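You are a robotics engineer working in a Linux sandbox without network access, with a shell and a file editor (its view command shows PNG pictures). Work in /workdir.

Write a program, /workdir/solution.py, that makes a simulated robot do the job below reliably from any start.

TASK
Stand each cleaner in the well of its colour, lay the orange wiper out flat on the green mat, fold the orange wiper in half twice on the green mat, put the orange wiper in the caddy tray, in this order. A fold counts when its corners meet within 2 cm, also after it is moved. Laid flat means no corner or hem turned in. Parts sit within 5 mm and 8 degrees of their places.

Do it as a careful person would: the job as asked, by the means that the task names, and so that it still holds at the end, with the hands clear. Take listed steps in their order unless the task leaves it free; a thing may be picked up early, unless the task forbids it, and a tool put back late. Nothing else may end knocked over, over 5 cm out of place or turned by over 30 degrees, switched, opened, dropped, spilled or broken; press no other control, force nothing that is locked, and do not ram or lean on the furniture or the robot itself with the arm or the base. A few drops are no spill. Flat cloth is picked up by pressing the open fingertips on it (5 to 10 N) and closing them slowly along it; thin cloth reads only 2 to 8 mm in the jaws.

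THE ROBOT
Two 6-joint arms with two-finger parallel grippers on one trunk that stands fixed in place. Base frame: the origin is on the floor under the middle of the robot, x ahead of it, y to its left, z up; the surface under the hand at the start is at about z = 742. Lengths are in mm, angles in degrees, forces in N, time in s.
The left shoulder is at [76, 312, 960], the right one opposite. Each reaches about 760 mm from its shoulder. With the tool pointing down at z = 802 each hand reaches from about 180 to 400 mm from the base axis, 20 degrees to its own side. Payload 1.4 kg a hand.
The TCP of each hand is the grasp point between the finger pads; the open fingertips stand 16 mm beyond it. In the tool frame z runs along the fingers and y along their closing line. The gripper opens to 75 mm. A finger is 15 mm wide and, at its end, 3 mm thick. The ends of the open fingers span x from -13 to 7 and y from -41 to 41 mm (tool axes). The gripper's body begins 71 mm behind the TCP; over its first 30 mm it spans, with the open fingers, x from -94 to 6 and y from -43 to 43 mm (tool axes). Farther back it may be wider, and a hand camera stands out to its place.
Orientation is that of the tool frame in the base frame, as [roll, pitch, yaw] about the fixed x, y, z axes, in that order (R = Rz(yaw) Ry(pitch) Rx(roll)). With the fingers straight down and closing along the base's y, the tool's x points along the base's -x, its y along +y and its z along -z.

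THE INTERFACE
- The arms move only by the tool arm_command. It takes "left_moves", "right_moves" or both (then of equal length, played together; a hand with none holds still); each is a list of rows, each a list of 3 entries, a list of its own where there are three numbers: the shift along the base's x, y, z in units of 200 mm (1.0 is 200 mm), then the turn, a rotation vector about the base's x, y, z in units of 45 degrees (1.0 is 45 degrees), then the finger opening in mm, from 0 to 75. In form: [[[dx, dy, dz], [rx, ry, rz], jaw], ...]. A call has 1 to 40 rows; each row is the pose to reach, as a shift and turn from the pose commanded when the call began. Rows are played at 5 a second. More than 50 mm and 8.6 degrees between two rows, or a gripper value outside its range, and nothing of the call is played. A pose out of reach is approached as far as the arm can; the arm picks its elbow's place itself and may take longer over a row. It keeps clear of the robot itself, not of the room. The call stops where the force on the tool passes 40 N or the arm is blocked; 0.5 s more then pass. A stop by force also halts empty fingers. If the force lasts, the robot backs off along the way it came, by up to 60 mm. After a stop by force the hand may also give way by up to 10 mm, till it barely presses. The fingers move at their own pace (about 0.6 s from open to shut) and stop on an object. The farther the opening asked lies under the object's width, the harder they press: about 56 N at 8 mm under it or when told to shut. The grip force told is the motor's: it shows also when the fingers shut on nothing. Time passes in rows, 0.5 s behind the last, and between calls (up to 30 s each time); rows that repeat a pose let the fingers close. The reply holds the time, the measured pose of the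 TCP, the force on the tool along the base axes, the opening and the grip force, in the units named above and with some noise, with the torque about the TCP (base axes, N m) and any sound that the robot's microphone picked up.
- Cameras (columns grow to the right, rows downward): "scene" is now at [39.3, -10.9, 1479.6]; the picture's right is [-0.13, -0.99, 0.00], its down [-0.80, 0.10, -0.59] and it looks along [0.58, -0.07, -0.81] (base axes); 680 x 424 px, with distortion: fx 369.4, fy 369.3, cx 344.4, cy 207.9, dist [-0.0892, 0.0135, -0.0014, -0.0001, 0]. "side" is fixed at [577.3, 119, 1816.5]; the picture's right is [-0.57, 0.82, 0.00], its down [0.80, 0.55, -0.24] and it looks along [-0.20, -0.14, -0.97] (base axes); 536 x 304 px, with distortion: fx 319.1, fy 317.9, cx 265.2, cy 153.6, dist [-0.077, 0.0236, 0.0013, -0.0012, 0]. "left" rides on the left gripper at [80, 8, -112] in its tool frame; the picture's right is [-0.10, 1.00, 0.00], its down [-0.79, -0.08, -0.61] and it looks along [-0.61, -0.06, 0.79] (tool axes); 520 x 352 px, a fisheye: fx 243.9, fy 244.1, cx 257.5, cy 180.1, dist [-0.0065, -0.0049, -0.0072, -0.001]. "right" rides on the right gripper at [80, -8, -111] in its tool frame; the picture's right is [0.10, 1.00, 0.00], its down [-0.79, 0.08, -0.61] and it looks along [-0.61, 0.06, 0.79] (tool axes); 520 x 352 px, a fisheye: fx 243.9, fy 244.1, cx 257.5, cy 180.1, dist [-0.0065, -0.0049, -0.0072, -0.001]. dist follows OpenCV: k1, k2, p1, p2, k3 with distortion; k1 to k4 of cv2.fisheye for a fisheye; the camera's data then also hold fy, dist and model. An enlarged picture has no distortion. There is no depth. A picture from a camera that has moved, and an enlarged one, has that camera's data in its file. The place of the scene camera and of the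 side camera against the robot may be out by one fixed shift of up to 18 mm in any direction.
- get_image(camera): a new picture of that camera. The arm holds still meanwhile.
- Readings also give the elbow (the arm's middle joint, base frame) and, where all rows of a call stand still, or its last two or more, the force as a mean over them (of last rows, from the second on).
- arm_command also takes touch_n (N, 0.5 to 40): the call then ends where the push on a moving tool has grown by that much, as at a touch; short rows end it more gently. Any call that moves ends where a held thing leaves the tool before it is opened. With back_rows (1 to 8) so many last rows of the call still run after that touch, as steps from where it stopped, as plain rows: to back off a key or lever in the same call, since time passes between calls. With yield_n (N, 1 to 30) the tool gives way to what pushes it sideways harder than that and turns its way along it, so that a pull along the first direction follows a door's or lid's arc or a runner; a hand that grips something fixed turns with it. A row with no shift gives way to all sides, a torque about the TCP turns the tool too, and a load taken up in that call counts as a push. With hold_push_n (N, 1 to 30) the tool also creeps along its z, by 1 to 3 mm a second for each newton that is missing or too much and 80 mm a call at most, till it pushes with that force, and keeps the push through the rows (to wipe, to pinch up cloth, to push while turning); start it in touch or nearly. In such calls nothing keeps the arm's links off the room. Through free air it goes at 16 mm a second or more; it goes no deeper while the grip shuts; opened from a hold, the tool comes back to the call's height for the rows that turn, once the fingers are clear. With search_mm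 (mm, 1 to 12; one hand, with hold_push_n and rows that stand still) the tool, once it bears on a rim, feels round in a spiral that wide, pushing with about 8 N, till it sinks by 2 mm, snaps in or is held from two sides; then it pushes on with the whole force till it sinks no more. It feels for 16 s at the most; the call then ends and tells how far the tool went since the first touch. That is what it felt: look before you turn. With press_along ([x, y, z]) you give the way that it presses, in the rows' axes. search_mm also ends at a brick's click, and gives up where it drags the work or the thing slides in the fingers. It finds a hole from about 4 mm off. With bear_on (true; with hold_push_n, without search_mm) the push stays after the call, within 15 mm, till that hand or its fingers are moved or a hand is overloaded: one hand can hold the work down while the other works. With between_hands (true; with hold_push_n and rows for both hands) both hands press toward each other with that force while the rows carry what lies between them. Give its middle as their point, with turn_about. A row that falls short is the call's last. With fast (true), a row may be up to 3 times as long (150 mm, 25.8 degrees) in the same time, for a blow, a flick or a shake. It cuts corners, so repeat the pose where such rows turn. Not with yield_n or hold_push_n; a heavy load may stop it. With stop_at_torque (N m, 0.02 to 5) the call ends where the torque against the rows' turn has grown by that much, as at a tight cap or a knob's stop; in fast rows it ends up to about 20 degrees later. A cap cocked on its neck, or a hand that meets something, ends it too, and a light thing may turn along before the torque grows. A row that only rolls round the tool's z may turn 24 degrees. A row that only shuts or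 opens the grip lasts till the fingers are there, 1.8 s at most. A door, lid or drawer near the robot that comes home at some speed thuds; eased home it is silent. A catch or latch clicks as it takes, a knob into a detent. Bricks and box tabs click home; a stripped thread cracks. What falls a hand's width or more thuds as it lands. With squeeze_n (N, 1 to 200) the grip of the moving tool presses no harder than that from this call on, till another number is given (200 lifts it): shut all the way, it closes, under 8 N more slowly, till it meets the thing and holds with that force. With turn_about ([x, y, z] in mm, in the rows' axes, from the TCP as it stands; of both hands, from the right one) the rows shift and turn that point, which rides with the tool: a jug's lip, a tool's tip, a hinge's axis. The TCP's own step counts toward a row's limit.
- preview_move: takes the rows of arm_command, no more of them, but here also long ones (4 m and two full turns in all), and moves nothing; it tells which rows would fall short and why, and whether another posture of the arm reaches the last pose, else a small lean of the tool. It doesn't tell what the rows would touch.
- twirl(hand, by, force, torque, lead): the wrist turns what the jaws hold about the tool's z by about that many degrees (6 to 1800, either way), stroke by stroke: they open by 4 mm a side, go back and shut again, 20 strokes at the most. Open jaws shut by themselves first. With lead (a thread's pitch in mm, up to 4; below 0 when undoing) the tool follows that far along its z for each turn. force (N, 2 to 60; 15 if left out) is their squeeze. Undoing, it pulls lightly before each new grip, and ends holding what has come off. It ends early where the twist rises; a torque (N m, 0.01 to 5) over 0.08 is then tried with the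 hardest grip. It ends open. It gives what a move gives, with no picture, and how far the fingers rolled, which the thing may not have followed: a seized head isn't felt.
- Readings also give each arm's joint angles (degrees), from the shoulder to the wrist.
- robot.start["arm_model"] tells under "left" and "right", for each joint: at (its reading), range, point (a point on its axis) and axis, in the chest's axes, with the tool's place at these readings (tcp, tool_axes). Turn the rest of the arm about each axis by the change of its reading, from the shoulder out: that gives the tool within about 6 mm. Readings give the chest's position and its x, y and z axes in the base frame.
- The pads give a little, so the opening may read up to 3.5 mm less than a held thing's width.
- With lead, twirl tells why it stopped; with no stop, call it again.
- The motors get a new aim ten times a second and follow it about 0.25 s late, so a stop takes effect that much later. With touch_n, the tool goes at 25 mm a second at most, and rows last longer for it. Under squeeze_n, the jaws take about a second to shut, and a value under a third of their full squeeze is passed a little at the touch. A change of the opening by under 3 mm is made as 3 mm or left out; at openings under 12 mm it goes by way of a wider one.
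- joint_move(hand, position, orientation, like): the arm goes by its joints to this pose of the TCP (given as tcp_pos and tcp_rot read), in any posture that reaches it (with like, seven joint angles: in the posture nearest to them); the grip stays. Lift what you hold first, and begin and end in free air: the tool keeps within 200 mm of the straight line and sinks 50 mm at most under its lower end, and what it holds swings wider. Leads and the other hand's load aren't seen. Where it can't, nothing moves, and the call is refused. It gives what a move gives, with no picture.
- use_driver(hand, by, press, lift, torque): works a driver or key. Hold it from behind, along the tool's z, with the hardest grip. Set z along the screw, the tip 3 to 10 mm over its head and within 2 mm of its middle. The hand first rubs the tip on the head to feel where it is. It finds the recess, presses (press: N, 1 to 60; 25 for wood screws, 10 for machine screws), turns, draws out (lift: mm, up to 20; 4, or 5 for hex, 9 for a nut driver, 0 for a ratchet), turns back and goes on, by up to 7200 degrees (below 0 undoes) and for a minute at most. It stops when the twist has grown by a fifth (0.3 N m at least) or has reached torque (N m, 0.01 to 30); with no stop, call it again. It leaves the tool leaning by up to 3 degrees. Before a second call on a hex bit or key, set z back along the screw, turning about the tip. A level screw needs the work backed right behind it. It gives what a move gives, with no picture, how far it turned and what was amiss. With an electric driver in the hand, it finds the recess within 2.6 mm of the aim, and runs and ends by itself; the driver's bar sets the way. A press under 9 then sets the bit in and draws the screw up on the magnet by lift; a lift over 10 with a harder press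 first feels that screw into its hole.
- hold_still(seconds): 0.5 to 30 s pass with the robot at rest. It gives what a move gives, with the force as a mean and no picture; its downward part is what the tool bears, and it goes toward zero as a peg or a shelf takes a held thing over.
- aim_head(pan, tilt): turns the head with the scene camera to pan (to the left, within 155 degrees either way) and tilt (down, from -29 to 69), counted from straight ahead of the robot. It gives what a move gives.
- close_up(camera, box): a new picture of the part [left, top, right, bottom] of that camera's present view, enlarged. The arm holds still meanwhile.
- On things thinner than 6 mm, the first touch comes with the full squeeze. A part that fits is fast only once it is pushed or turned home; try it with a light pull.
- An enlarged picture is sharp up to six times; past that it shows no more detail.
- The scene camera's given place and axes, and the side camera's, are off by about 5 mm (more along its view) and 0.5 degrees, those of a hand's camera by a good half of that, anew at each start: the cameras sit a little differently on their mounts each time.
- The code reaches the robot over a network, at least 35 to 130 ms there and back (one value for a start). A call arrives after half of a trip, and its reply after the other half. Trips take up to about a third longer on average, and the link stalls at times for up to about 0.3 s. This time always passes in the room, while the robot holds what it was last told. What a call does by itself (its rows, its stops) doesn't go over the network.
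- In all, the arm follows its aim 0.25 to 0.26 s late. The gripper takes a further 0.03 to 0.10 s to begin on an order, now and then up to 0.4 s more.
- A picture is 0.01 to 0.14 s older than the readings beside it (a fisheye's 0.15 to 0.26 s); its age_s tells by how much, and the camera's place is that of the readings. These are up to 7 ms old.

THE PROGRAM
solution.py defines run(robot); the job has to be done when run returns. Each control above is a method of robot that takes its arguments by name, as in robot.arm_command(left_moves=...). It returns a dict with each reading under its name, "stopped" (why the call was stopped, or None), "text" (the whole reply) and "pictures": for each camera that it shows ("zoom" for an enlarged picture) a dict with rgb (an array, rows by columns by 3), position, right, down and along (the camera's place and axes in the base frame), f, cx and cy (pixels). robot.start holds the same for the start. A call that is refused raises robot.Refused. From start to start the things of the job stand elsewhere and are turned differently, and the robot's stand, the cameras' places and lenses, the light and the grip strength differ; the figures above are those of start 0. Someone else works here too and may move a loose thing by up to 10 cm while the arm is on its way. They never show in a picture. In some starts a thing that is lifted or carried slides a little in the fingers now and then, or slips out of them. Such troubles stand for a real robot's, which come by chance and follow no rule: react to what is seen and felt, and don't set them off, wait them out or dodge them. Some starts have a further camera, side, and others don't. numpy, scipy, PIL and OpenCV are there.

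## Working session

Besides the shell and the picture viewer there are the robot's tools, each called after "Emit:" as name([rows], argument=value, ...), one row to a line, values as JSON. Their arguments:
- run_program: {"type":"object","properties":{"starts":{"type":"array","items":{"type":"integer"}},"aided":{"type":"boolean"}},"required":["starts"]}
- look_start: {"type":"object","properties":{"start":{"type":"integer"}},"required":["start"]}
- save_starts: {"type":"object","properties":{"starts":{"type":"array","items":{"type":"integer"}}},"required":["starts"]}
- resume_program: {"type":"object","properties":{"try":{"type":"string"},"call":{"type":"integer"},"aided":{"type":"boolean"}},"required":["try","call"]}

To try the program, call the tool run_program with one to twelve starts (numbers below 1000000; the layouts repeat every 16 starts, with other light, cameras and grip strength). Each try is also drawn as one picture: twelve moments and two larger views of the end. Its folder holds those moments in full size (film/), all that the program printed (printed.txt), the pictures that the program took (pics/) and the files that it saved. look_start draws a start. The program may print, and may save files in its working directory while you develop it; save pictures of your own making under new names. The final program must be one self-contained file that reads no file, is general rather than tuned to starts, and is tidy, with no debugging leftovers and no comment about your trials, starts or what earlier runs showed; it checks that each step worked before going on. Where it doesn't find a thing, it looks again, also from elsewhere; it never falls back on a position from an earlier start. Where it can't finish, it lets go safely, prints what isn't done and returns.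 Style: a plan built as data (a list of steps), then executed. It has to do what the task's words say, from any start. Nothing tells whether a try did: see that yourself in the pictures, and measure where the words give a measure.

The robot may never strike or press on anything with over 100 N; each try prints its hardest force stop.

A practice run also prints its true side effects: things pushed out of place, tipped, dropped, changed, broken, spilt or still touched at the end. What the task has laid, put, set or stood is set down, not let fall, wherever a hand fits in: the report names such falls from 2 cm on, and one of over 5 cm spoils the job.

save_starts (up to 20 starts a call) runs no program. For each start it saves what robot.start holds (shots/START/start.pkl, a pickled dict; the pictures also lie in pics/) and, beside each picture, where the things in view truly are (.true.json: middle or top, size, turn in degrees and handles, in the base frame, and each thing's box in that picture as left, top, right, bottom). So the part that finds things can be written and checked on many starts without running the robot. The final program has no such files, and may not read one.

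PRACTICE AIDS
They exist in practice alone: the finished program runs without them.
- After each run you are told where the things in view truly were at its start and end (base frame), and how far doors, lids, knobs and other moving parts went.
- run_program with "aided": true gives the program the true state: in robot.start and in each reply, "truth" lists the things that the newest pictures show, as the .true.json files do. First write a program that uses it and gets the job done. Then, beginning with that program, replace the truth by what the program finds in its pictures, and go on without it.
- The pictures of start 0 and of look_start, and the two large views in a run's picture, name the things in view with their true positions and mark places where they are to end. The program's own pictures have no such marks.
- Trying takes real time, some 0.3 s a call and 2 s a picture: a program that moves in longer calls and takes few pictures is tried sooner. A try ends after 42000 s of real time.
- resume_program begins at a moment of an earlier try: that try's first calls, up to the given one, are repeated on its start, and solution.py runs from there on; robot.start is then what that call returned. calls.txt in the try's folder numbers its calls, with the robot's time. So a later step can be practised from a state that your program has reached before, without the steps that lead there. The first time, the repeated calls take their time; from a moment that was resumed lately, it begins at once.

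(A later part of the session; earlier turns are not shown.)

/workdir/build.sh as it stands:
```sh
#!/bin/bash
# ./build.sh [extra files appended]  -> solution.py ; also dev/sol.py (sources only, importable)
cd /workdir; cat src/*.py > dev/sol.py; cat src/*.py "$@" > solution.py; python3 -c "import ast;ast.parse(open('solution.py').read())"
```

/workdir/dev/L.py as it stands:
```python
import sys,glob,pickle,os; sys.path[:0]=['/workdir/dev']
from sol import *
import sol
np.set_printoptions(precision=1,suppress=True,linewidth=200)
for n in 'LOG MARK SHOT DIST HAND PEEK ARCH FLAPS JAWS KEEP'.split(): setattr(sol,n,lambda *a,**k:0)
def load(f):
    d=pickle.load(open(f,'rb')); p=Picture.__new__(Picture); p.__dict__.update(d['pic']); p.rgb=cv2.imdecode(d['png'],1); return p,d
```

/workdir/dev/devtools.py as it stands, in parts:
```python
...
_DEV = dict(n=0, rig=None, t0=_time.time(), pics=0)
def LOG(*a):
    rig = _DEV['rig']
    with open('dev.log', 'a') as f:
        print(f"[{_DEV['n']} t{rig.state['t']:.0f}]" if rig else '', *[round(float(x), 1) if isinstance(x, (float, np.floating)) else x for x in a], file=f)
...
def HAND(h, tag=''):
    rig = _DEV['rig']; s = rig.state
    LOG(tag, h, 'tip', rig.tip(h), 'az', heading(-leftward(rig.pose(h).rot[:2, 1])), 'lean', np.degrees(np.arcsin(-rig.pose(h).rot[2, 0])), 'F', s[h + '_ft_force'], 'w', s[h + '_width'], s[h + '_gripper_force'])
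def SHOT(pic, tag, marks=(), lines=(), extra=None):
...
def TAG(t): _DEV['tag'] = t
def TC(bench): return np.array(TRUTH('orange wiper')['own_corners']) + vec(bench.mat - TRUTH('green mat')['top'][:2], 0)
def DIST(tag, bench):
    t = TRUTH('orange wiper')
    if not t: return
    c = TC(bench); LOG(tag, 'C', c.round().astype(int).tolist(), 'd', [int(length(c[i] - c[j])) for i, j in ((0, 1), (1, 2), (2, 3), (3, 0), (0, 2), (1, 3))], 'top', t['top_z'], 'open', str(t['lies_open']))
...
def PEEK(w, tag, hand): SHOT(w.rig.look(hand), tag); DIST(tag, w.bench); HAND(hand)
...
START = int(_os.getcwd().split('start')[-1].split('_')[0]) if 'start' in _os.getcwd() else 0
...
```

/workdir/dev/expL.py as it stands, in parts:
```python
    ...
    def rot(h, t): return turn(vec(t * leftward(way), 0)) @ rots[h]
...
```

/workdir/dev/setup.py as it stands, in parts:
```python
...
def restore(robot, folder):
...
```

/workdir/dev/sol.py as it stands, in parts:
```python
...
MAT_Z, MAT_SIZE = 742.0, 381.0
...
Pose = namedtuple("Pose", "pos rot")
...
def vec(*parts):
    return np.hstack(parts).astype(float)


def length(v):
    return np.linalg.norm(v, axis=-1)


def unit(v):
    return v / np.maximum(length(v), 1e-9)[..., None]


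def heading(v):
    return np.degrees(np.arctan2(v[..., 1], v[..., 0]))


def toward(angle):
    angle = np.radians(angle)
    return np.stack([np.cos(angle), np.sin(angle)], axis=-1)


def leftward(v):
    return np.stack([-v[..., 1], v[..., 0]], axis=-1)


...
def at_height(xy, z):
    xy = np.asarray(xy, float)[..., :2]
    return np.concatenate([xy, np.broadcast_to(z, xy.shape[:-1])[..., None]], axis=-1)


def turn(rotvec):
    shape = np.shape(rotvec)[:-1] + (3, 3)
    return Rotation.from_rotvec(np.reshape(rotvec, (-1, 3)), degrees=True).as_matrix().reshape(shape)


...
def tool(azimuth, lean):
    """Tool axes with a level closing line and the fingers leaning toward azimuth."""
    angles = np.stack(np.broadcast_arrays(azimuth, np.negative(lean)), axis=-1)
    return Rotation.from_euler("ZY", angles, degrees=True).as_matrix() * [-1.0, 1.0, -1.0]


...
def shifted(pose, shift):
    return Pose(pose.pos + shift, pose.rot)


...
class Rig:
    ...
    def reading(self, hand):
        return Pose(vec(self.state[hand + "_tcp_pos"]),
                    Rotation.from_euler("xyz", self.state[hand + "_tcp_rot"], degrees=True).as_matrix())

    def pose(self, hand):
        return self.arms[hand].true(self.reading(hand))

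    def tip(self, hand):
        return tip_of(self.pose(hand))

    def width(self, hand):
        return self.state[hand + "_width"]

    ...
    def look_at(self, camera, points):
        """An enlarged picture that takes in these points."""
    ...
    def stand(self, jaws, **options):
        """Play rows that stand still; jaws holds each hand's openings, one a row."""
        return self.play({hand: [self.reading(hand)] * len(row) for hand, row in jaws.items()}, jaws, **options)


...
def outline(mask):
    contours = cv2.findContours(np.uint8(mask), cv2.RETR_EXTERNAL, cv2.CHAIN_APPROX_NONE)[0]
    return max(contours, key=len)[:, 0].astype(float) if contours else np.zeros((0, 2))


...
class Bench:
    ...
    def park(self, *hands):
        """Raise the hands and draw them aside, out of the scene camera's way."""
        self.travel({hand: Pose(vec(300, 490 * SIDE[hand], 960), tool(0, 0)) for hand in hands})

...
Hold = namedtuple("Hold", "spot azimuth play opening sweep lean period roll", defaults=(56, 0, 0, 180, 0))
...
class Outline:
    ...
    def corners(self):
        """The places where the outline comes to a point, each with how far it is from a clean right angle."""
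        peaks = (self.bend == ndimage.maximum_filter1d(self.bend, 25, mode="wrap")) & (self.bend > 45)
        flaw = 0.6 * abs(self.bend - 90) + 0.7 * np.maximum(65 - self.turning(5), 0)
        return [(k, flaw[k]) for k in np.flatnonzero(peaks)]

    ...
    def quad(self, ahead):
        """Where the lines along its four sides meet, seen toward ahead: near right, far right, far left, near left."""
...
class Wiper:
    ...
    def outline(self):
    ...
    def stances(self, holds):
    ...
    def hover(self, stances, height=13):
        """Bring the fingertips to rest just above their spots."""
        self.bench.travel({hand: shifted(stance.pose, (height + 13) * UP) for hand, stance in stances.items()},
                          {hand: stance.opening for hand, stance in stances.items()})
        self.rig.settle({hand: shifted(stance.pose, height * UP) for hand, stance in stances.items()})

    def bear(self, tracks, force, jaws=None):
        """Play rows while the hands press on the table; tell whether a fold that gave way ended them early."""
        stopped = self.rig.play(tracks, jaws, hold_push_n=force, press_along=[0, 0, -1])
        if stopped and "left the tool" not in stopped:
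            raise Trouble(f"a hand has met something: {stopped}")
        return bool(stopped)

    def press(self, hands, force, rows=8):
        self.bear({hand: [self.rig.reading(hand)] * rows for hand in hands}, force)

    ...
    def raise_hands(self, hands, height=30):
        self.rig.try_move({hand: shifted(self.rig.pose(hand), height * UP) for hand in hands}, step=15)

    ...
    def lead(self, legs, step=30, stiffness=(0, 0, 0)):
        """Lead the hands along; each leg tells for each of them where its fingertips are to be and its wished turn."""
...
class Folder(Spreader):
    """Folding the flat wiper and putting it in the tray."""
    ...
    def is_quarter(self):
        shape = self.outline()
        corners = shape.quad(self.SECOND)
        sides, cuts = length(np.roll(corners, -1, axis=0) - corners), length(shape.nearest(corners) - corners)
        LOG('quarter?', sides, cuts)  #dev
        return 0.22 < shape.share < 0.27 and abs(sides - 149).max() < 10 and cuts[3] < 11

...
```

View /workdir/v/m.png

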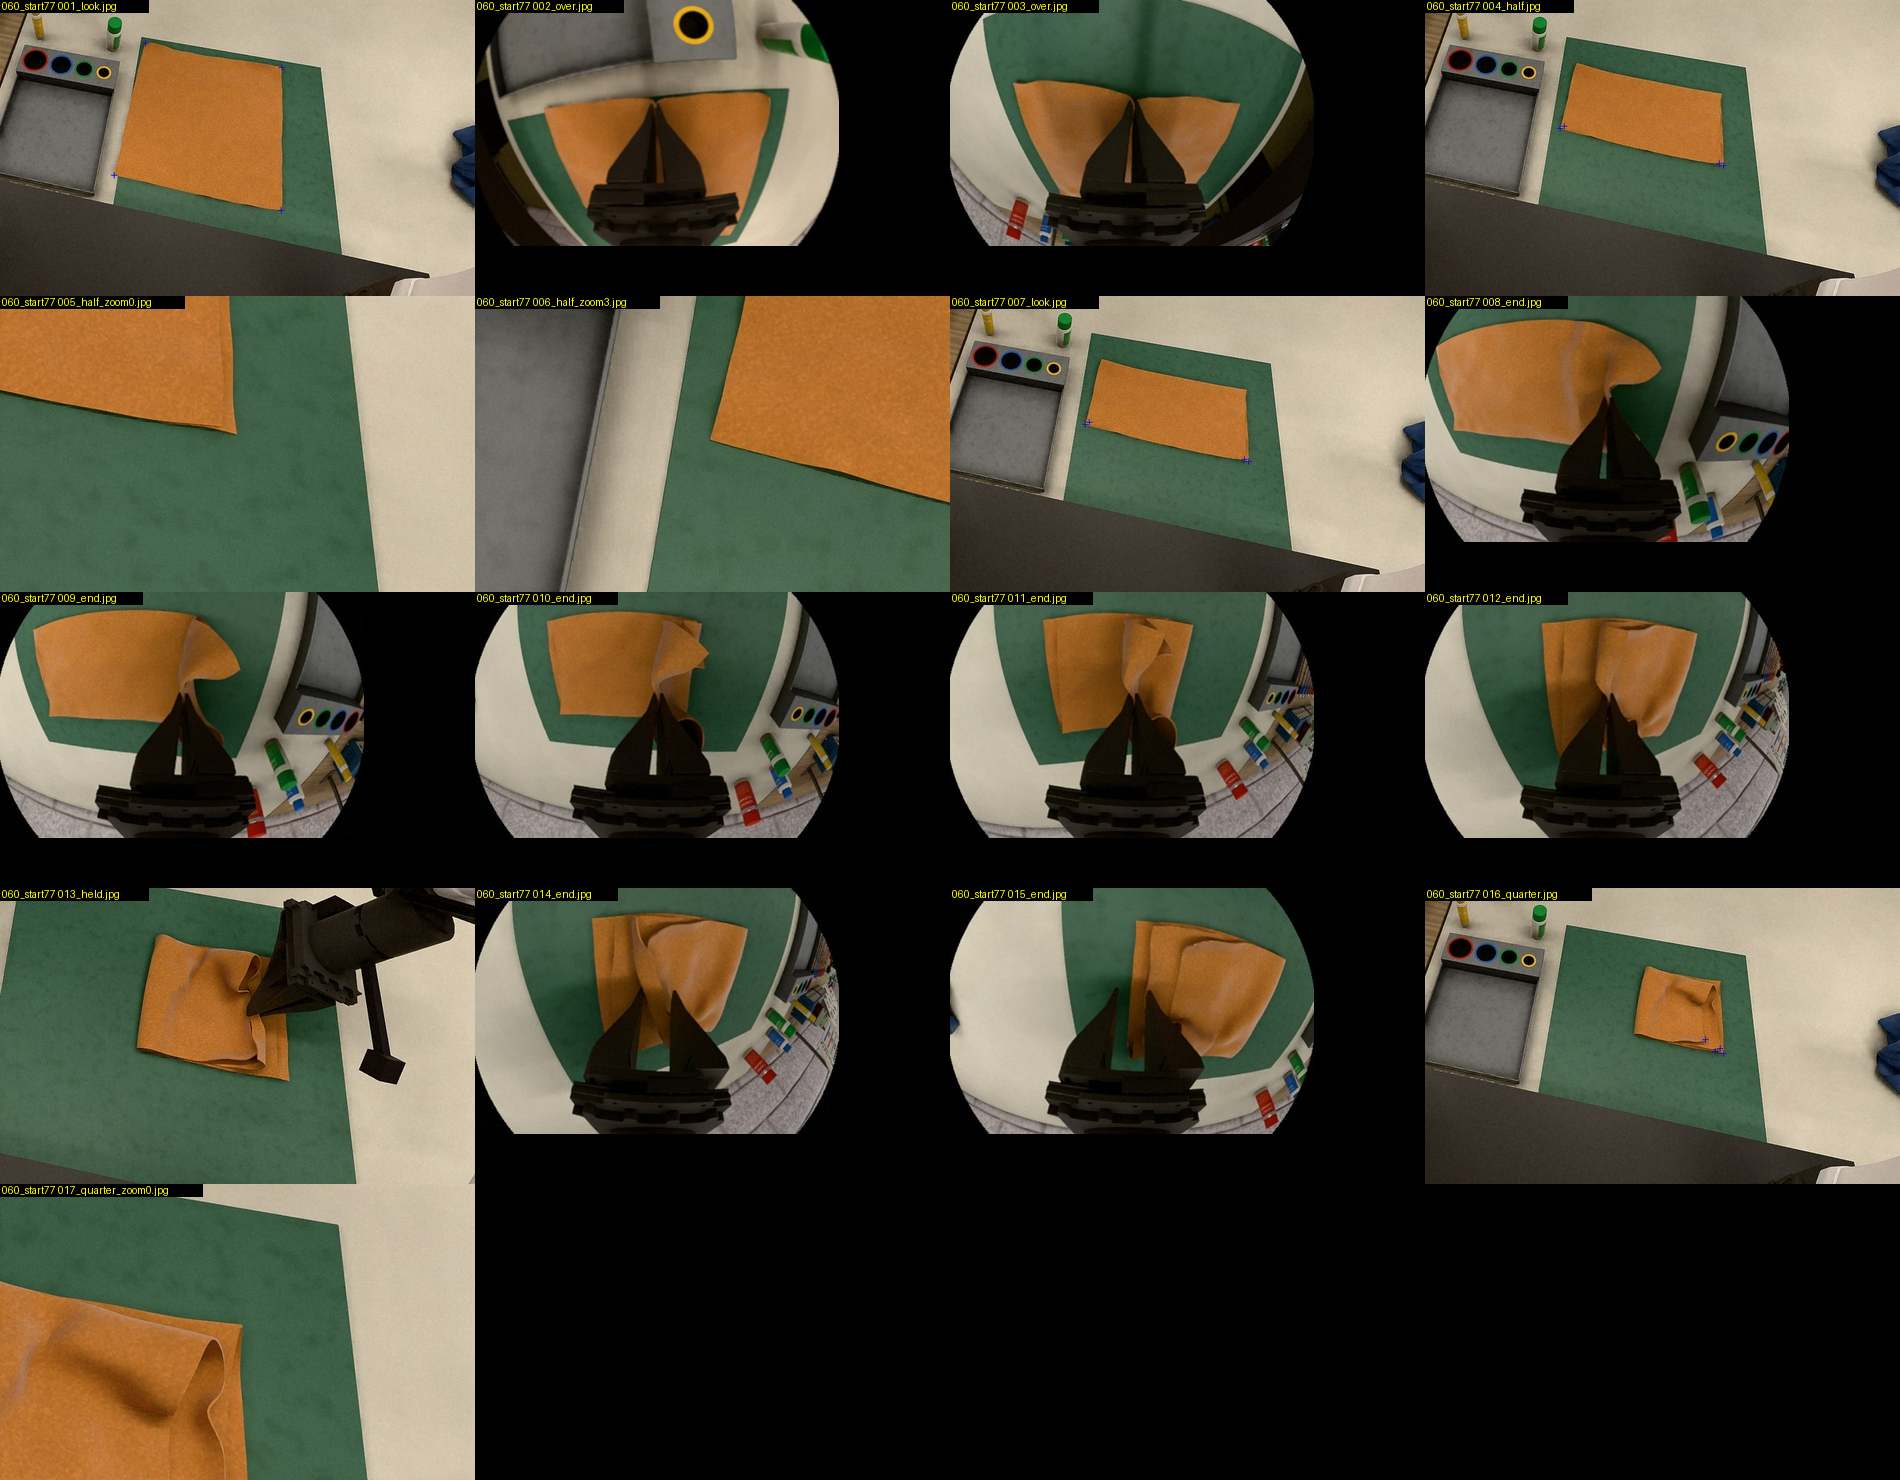

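```bash
cd /workdir && cat src/10_geometry.py
```

```text
"""Stand four cleaners in their wells, then spread, fold and stow a wiper.

Lengths are in mm and angles in degrees. Places are given in a frame that is
the robot's base frame as the scene camera sees it, levelled on the green mat.
"""
import contextlib
import functools
import itertools
from collections import namedtuple

import cv2
import numpy as np
from scipy import ndimage, optimize
from scipy.spatial import KDTree
from scipy.spatial.transform import Rotation

HANDS = ("left", "right")
OTHER = {"left": "right", "right": "left"}
SIDE = {"left": 1.0, "right": -1.0}
UP = np.array([0.0, 0.0, 1.0])

MAT_Z, MAT_SIZE = 742.0, 381.0
TABLE_Z = 740.0
WIPER_SIZE = 296.0
FINGERTIP = np.array([0.0, 0.0, 14.0])

Pose = namedtuple("Pose", "pos rot")


class Trouble(Exception):
    """A step did not work out."""


# ---------------------------------------------------------------- geometry

def vec(*parts):
    return np.hstack(parts).astype(float)


def length(v):
    return np.linalg.norm(v, axis=-1)


def unit(v):
    return v / np.maximum(length(v), 1e-9)[..., None]


def heading(v):
    return np.degrees(np.arctan2(v[..., 1], v[..., 0]))


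def toward(angle):
    angle = np.radians(angle)
    return np.stack([np.cos(angle), np.sin(angle)], axis=-1)


def leftward(v):
    return np.stack([-v[..., 1], v[..., 0]], axis=-1)


def wrap(angle, period=360.0):
    return (angle + period / 2) % period - period / 2


def at_height(xy, z):
    xy = np.asarray(xy, float)[..., :2]
    return np.concatenate([xy, np.broadcast_to(z, xy.shape[:-1])[..., None]], axis=-1)


def turn(rotvec):
    shape = np.shape(rotvec)[:-1] + (3, 3)
    return Rotation.from_rotvec(np.reshape(rotvec, (-1, 3)), degrees=True).as_matrix().reshape(shape)


def turn_between(start, end):
    return Rotation.from_matrix(end @ start.T).as_rotvec(degrees=True)


def tool(azimuth, lean):
    """Tool axes with a level closing line and the fingers leaning toward azimuth."""
    angles = np.stack(np.broadcast_arrays(azimuth, np.negative(lean)), axis=-1)
    return Rotation.from_euler("ZY", angles, degrees=True).as_matrix() * [-1.0, 1.0, -1.0]


def azimuth_of(pose):
    return heading(-leftward(pose.rot[:2, 1]))


def lean_of(pose):
    return np.degrees(np.arcsin(-pose.rot[2, 0]))


def tip_pose(point, rot):
    """The pose that puts the fingertips at a point."""
    return Pose(point - rot @ FINGERTIP, rot)


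def tip_of(pose):
    return pose.pos + pose.rot @ FINGERTIP


def stacked(poses):
    return Pose(*map(np.array, zip(*poses)))


def shifted(pose, shift):
    return Pose(pose.pos + shift, pose.rot)


def between(start, end, share):
    return Pose(start.pos + share * (end.pos - start.pos),
                turn(share * turn_between(start.rot, end.rot)) @ start.rot)


# --------------------------------------------------------- arm and gripper

class Arm:
    """The joints of one arm, and how far the hand truly lies from its readings."""

    LIMITS = np.array([[-110.0, -60, 26, -88, -70, -118], [110, 118, 170, 88, 70, 118]])
    WRIST, MOTOR = vec(44.0, 0.0, 166.3), 42.0  # from the wrist to the TCP; the radius of the wrist's motor
    SAG = vec(0, 0.065, 0.1, 0.25, 0.7, 0)  # degrees for each N m that a joint bears
    # The errors are: six joint zeros, shift and tilt of the base, turn and shift of the camera.
    USUAL_ERRORS = vec(0, -0.6, 0.3, np.zeros(6), 0.1, -0.7, np.zeros(6))
    ERROR_SPREAD = vec(0.5, 0.5, 0.5, 1.3, 1.5, 3, 5, 5, 5, 0.2, 0.3, 0.3, 0.3, 0.3, 2.8, 2.8, 2.8)

    def __init__(self, hand):
        self.base = vec(60, 300 * SIDE[hand], 960)
        self.errors = self.USUAL_ERRORS

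    def lower(self, by):
        """Take note that the hand is truly lower than was thought."""
        self.errors = self.errors - by * np.eye(len(self.errors))[8]

    def bearing(self, point):
        return heading(point[..., :2] - self.base[:2])

    def angles(self, pose):
        """Joint angles, from the base to the wrist, for one pose or an array of them."""
        upper_arm, forearm = 264.0, np.hypot(245.0, 60.0)
        wrist = pose.pos - pose.rot @ self.WRIST - self.base
        swing = heading(wrist)
        hand = turn(-np.multiply.outer(swing, UP)) @ pose.rot * [-1, 1, -1]
        pitch = np.arctan2(hand[..., 0, 2], hand[..., 2, 2])
        out = length(wrist[..., :2]) - 20.0 + 74.0 * np.sin(pitch)
        rise = wrist[..., 2] + 74.0 * np.cos(pitch)
        bend = np.arccos(np.clip((out ** 2 + rise ** 2 - upper_arm ** 2 - forearm ** 2)
                                 / (2 * upper_arm * forearm), -1, 1))
        shoulder = np.arctan2(out, rise) - np.arctan2(forearm * np.sin(bend), upper_arm + forearm * np.cos(bend))
        elbow = bend + np.arctan2(60.0, 245.0)
        return np.degrees(np.stack([np.radians(swing), shoulder, elbow, pitch + np.pi - shoulder - elbow,
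                                    -np.arcsin(np.clip(hand[..., 1, 2], -1, 1)),
                                    np.arctan2(hand[..., 1, 0], hand[..., 1, 1])], axis=-1))

    def links(self, angles):
        """Axis and place of each joint, and the pose of the tool."""
        axes, places, place, rot = [], [], self.base, np.eye(3)
        chain = ((2, (20, 0, 0)), (1, (0, 0, 264)), (1, (-60, 0, 245)),
                 (1, (0, 0, -74)), (0, (0, 0, 0)), (2, (-44, 0, -166.3)))
        for angle, (axis, link) in zip(angles - [0, 0, 0, 180, 0, 0], chain):
            axes.append(rot[:, axis])
            places.append(place)
            rot = rot @ turn(angle * np.eye(3)[axis])
            place = place + rot @ link
        return np.array(axes), np.array(places), Pose(place, rot * [-1, 1, -1])

    def slack(self, angles):
        """How far the joints stand from their readings."""
        axes, places, pose = self.links(angles)
        centres = np.vstack([(places[1:4] + places[2:5]) / 2,
                             places[4] + [[0, 0, 30], [15, 0, 90]] @ pose.rot.T])
        moments = np.cross(centres - places[:, None], -0.00981 * UP) * vec(1.2, 1.0, 0.4, 0.4, 0.7)[:, None]
        return self.errors[:6] + self.SAG * np.triu(np.einsum("jmk,jk->jm", moments, axes), -1).sum(axis=1)

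    def true(self, read):
        angles, tilt = self.angles(read), turn(vec(self.errors[9:11], 0))
        pose = self.links(angles + self.slack(angles))[2]
        return Pose(self.base + self.errors[6:9] + tilt @ (pose.pos - self.base), tilt @ pose.rot)

    def true_angles(self, pose):
        tilt = turn(vec(self.errors[9:11], 0))
        return self.angles(Pose(self.base + (pose.pos - self.base - self.errors[6:9]) @ tilt, tilt.T @ pose.rot))

    def told(self, pose):
        """What the arm has to read for the hand to be truly at this pose."""
        angles = self.true_angles(pose)
        return self.links(angles - self.slack(angles))[2]

    def room(self, pose):
        """Degrees left to the nearest joint limit; below 0 if out of reach."""
        angles = self.true_angles(pose) - self.errors[:6]
        return np.minimum(angles - self.LIMITS[0], self.LIMITS[1] - angles).min(axis=-1)

    def motor(self, pose):
        """The middle of the motor that stands out from the wrist, for one pose or an array of them."""
        wrist = pose.pos - pose.rot @ self.WRIST
        return wrist + 70 * unit(np.cross(pose.rot[..., 2], at_height(leftward(wrist[..., :2] - self.base[:2]), 0)))

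    def limbs(self, pose):
        """The upper arm, the forearm and the wrist, as obstacles to the other hand."""
        joints, motor = self.links(self.true_angles(pose))[1], self.motor(pose)
        return [Link(joints[1], joints[2], 60.0), Link(joints[2], joints[3], 55.0),
                Link(joints[3], motor, self.MOTOR), Link(joints[4], motor, self.MOTOR)]

    def clearance(self, pose, points, obstacles):
        """The least distance from points of the tool, and from the wrist's motor, to the obstacles."""
        motor = self.motor(pose)
        return np.min([clearance(pose, points, obstacles)]
                      + [thing.distance(motor) - self.MOTOR for thing in obstacles if not isinstance(thing, Wall)], axis=0)

    def camera(self, read, mount):
        """The true pose of a camera that is said to sit at mount in the tool frame."""
        pose = self.true(read)
        return Pose(pose.pos + pose.rot @ (mount.pos + self.errors[14:]),
                    pose.rot @ turn(self.errors[11:14]) @ mount.rot)

    def swing_to(self, start, end, draw):
        """Poses on the way that turns all joints evenly, with the hand drawn in on the way by draw."""
        first, last = self.angles(start), self.angles(end)
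        poses = []
        for share in np.linspace(0, 1, 21)[1:-1]:
            pose = self.links(first + (last - first) * share)[2]
            poses.append(shifted(pose, vec(-draw * np.sin(np.pi * share) * toward(self.bearing(pose.pos)), 0)))
        return poses + [end]


def gripper_points(opening):
    """Points on the surface of the hand, in the tool frame."""
    points = []
    for z, back, thick in ((15, -8, 3), (5, -13, 4), (-5, -21, 7), (-16, -30, 10), (-28, -41, 15),
                           (-39, -55, 22), (-48, -72, 29), (-55, -95, 31), (-70, -95, 31)):
        for x in np.linspace(back, 7, 2 + int(-back / 14)):
            points += [(x, side * (opening / 2 + out), z)
                       for side in (-1, 1) for out in np.linspace(0, thick, 2 + thick // 16)]
    points += itertools.product(np.linspace(-94, 6, 8), np.linspace(-46, 46, 7), (-64, -88))
    for z in (-105, -125, -145, -170, -200, -240):
        points += [(*(vec(-44, 0) + 32 * toward(angle)), z) for angle in range(0, 360, 30)]
    points += itertools.product(range(0, 70, 16), (-9, 9), [-126])
    points += itertools.product((75, 106), (-22, 0, 22), (-108, -141))
    return np.array(points, float)


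class Post(namedtuple("Post", "centre radius top")):
    """An upright cylinder that stands on the table."""

    def distance(self, points):
        flat = np.sqrt((points[..., 0] - self.centre[0]) ** 2 + (points[..., 1] - self.centre[1]) ** 2)
        return outside(flat - self.radius, points[..., 2] - self.top)


class Block(namedtuple("Block", "centre yaw half bottom top")):
    """An upright box."""

    def distance(self, points):
        (cos, sin), x, y = toward(self.yaw), points[..., 0] - self.centre[0], points[..., 1] - self.centre[1]
        flat = outside(abs(x * cos + y * sin) - self.half[0], abs(y * cos - x * sin) - self.half[1])
        return outside(flat, np.maximum(points[..., 2] - self.top, self.bottom - points[..., 2]))


class Wall(namedtuple("Wall", "point normal")):
    """An upright plane; the free side is the one that the normal points to."""

    def distance(self, points):
        return (points[..., :2] - self.point) @ self.normal


class Link(namedtuple("Link", "start end radius")):
    """A rod with round ends."""

    def distance(self, points):
        along = self.end - self.start
        share = np.clip((points - self.start) @ along / (along @ along), 0, 1)
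        return length(points - self.start - share[..., None] * along) - self.radius


class Cloud(KDTree):
    """A thing that is known by points on its surface."""

    def distance(self, points):
        return self.query(points, distance_upper_bound=90)[0].clip(max=90) - 8


def walls_between(tips):
    """For each hand, a wall half way to the other hand's fingertips, if that hand is at work too."""
    return {hand: [Wall((tip + tips[OTHER[hand]])[:2] / 2, unit((tip - tips[OTHER[hand]])[:2]))]
            if len(tips) > 1 else [] for hand, tip in tips.items()}


def outside(a, b):
    return np.sqrt(np.maximum(a, 0) ** 2 + np.maximum(b, 0) ** 2) + np.minimum(np.maximum(a, b), 0)


def placed(pose, points):
    """Where points of the tool are, for one pose or an array of them."""
    return points @ np.swapaxes(pose.rot, -1, -2) + pose.pos[..., None, :]


def clearance(pose, points, obstacles):
    """The least distance from points of the tool to the obstacles, for one pose or an array of them."""
    cloud = placed(pose, points)
    return np.min([thing.distance(cloud).min(axis=-1) for thing in obstacles], axis=0)


ROBOT_BODY = {"shelf": Block(vec(0, 0), 0.0, (173.0, 410.0), 800.0, 868.0),
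              "left shoulder": Post(vec(60, 300), 76.0, 1030.0), "right shoulder": Post(vec(60, -300), 76.0, 1030.0)}
TABLE = Block(vec(0, 0), 0.0, (2000.0, 2000.0), 0.0, MAT_Z)
```

```bash
cd /workdir && cat > dev/lag.py <<'E'
"""lag.py RUN: how far the inner finger moved in sweeps"""
import re,glob,sys,numpy as np
np.set_printoptions(precision=1,suppress=True)
num=lambda s: np.array([float(x) for x in re.findall(r'-?\d+\.?\d*',s)])
out=[]
for f in sorted(glob.glob(f'/workdir/runs/{sys.argv[1]}_*/dev.log')):
    down={}
    for l in open(f):
        m=re.search(r'\] (down \[.*?\]|shut) (left|right) tip \[(.*?)\] az (\S+) lean (\S+) F \[(.*?)\] w (\S+)',l)
        if not m: continue
        h=m[2]; p=num(m[3])
        if m[1]!='shut': down[h]=p,float(m[4]),float(m[7]); continue
        q,az,w=down[h]; y=np.array([-np.sin(np.radians(az)),np.cos(np.radians(az))])
        out.append((h,round(w),abs((p-q)[:2]@y),az,q))
for h in('left','right'):
    for w in (48,52,56):
        v=np.sort([o[2] for o in out if o[0]==h and o[1]==w])
        if len(v): print(h,w,v.round().astype(int).tolist())
E
python dev/lag.py 059; cat runs/060_start77/calls.txt | sed -n '76,130p' | cut -c1-100; cat dev/top.py
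```

```text
left 48 [10, 12]
left 52 [0, 0, 0, 1, 1, 1, 1, 1, 1, 1, 1, 1, 1, 1, 1, 1, 1, 2, 2, 2, 2, 3, 4, 4, 4, 5, 5, 7, 8, 8, 10, 11, 11, 12, 12, 13, 13, 13, 13, 13, 14, 14, 14, 14, 14, 14, 15, 15, 15, 15, 15, 15, 15, 15, 15, 15, 15, 15, 15, 15, 15, 16, 16, 16, 16, 16, 16, 16, 16, 16, 16, 16, 17, 17, 17, 17, 17, 17, 17, 17, 17, 17, 17, 17, 18, 18, 18, 18, 18, 18, 18, 19, 19, 19, 19, 19, 19, 20, 20, 20, 20, 21, 21, 21]
right 52 [0, 0, 1, 1, 2, 2, 2, 2, 2, 2, 3, 3, 3, 4, 4, 5, 5, 6, 6, 6, 6, 8, 8, 8, 10, 12, 13, 13, 13, 14, 14, 14, 14, 15, 15, 15, 15, 15, 15, 15, 15, 15, 16, 16, 16, 16, 16, 16, 16, 16, 17, 17, 17, 17, 17, 17, 17, 18, 18, 18, 18, 18, 18, 18, 18, 19, 19, 19, 19, 19, 19, 19, 19, 20, 20, 20, 21, 21, 21, 21, 21, 21, 21, 22, 22, 22, 23, 23, 23, 24, 25, 26, 26, 26, 27]
right 56 [0, 0, 1, 1, 1, 2, 2, 2, 2, 2, 4, 4, 4, 4, 4, 5, 5, 5, 6, 7, 8, 8, 9, 9, 9, 10, 10, 11, 11, 11, 12, 12, 14, 17]
76 149.3 s arm_command
77 153.8 s arm_command
78 157.5 s arm_command
79 157.7 s close_up
80 157.8 s get_image
81 157.9 s get_image
82 158.0 s get_image
83 158.2 s close_up
84 162.5 s arm_command
85 166.2 s arm_command
86 167.2 s arm_command
87 169.3 s arm_command
88 170.8 s arm_command
89 172.4 s arm_command
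90 174.2 s arm_command
91 182.8 s arm_command
92 184.3 s arm_command
93 184.4 s get_image
94 184.6 s get_image
95 188.4 s arm_command
96 189.7 s hold_still
97 193.0 s arm_command
98 194.7 s arm_command
99 196.8 s arm_command
100 200.7 s arm_command
101 201.7 s arm_command
102 205.2 s arm_command
103 205.3 s close_up
104 205.5 s close_up
105 205.6 s close_up
106 205.8 s close_up
107 209.5 s arm_command
108 210.3 s arm_command
109 212.4 s arm_command
110 215.0 s arm_command
111 216.4 s arm_command
112 216.6 s get_image
113 218.2 s arm_command
114 218.3 s get_image
115 220.2 s arm_command
116 220.3 s get_image
117 222.2 s arm_command
118 222.3 s get_image
119 224.0 s arm_command
120 224.1 s get_image
121 224.3 s close_up
122 234.9 s arm_command
123 235.0 s get_image
124 236.7 s arm_command
125 236.8 s get_image
126 238.5 s arm_command
127 240.8 s arm_command
128 240.9 s close_up
129 241.0 s close_up
"""top.py RUN tagregex minopen maxopen cols px [starts] : rectified top views"""
import re
from L import *
from PIL import Image
def grid(T,cols,out='/workdir/v/m.png'):
    h=max(t.shape[0] for t in T); w=max(t.shape[1] for t in T); T=[np.pad(t,((0,h-t.shape[0]),(0,w-t.shape[1]),(0,0))) for t in T]; T+=[T[0]*0]*(-len(T)%cols)
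    Image.fromarray(np.vstack([np.hstack(T[i:i+cols]) for i in range(0,len(T),cols)])).save(out)
def files(run,tag,starts=()):
    return [f for d in sorted(glob.glob(f'/workdir/runs/{run}_*'),key=lambda f:int(f.split('start')[1])) if not starts or d.split('start')[1] in starts for f in sorted(glob.glob(d+'/my/*.pkl')) if re.fullmatch(tag,f.split('/')[-1][4:-4])]
def name(f): return f.split('start')[1].split('/')[0]+'/'+f.split('/')[-1][:-4].lstrip('0')
def topview(f,px,half=185):
    p,d=load(f); e=d['extra']; t=d['truth']['orange wiper']; c=np.array(t['own_corners'])+vec(e['mat']-d['truth']['green mat']['top'][:2],0); mid=(e['border'].max(0)+e['border'].min(0))/2
    s=np.linspace(half,-half,px); G=mid+np.stack(np.meshgrid(s,s,indexing='ij'),-1); im=sample(p.rgb,p.pixels(at_height(G,745.))); im=np.ascontiguousarray(np.uint8(np.clip(im*235/np.percentile(im[px//3:2*px//3,px//3:2*px//3,0],95),0,255)))
    P=lambda xy:tuple(np.int32((half-(xy-mid))[::-1]/2/half*px))
    for k,q in enumerate(c):
        a=P(p.places(p.pixels(q),745.)); cv2.circle(im,a,2,(0,0,255),-1); cv2.putText(im,f'{k}:{q[2]-743:.0f}',(int(np.clip(a[0]-10+(18 if a[0]<px/2 else -22),0,px-30)),a[1]+(26 if a[1]<px/2 else -18)),0,.36,(0,0,160))
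    for q in e.get('spots',[]): cv2.drawMarker(im,P(q),(255,255,255),0,7)
    cv2.putText(im,f"{name(f)} {100*t['lies_open']:.0f}",(2,10),0,.38,(255,255,0)); return im
if __name__=='__main__':
    a=sys.argv; F=[f for f in files(a[1],a[2],a[7:]) if float(a[3])<=load(f)[1]['truth']['orange wiper']['lies_open']<=float(a[4])]
    grid([topview(f,int(a[6])) for f in F],int(a[5])); print(len(F))
```

```bash
cd /workdir && cat > dev/expW.py <<'E'

def ROLL(h): return np.degrees(np.arcsin(_DEV['rig'].pose(h).rot[2, 1]))
def ZOOM(w, tag, place, r=125): SHOT(w.rig.look_at('scene', at_height(place + r * toward(np.arange(4) * 90), 750)), tag, marks=TC(w.bench)); DIST(tag, w.bench)
def run2(robot):
    rig, bench, _ = restore(robot, f'/workdir/runs/059_start{START}'); self = Folder(bench); h = 'right'
    shape = self.outline(); corners = shape.quad(0)
    goal, end = (near + 0.46 * (far - near) for near, far in (corners[:2], corners[:1:-1]))
    along, middle = unit(goal - end), (goal + end) / 2; way = vec(along, 0)
    DEPTH, OPEN, F = 40, 50, 4
    hold = Hold(end + (DEPTH - OPEN / 2) * along, heading(along) + 90, 3, OPEN, sweep=-1, period=360, roll=4)
    stance = self.stances({h: hold})[h]
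    self.hover({h: stance}, 15); self.press([h], F)
    inner = lambda: (rig.tip(h)[:2] - end) @ along + rig.width(h) / 2
    LOG('down', inner(), ROLL(h)); HAND(h)
    extra = 6
    for jaw in (43, 36, 29, 22, 15, 8):
        shift = (rig.width(h) - jaw) / 2 + np.clip(DEPTH - inner(), -5, 5) + extra; extra = 0
        self.bear({h: [shifted(rig.reading(h), way * shift * s) for s in (.7, 1, 1)]}, F, {h: [jaw + 3.5, jaw, jaw]})
        LOG('step', shift, 'inner', inner(), 'roll', ROLL(h)); HAND(h)
        if jaw in (36, 22, 8): SHOT(rig.look_at(h, rig.tip(h) + 70 * np.vstack([np.eye(3), -np.eye(3)])), 'sweep'); DIST('sweep', bench)
    self.bear({h: [rig.reading(h)] * 3}, F, {h: [0, 0, 0]})
    self.raise_hands([h]); PEEK(self, 'up', h)
    radius = length(goal - end) / 2 - DEPTH
    def leg(ahead, height, tilt):
        return {h: Pose(at_height(middle + ahead * along, MAT_Z + height), turn(vec(tilt * leftward(along), 0)) @ tool(hold.azimuth, 0))}
    self.lead([leg(share * radius, height, tilt) for share, height, tilt in ((-0.6, 68, 0), (0, 92, 10), (0.65, 68, 30), (1, 24, 40))], 16, self.HEM)
    PEEK(self, 'over', h); ZOOM(self, 'held', goal - 70 * along); LOG('roll', ROLL(h))
    rig.stand({h: [10, 16]})
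    self.lead([leg(radius + 20, 16, 20), leg(radius + 50, 10, 0)], 10); PEEK(self, 'ploughed', h)
    self.raise_hands([h], 45); bench.park(h); ZOOM(self, 'q', goal - 70 * along)
    TAG('look'); self.is_quarter()
E
./build.sh dev/devtools.py dev/setup.py dev/expW.py
```

```text
(no output)
```

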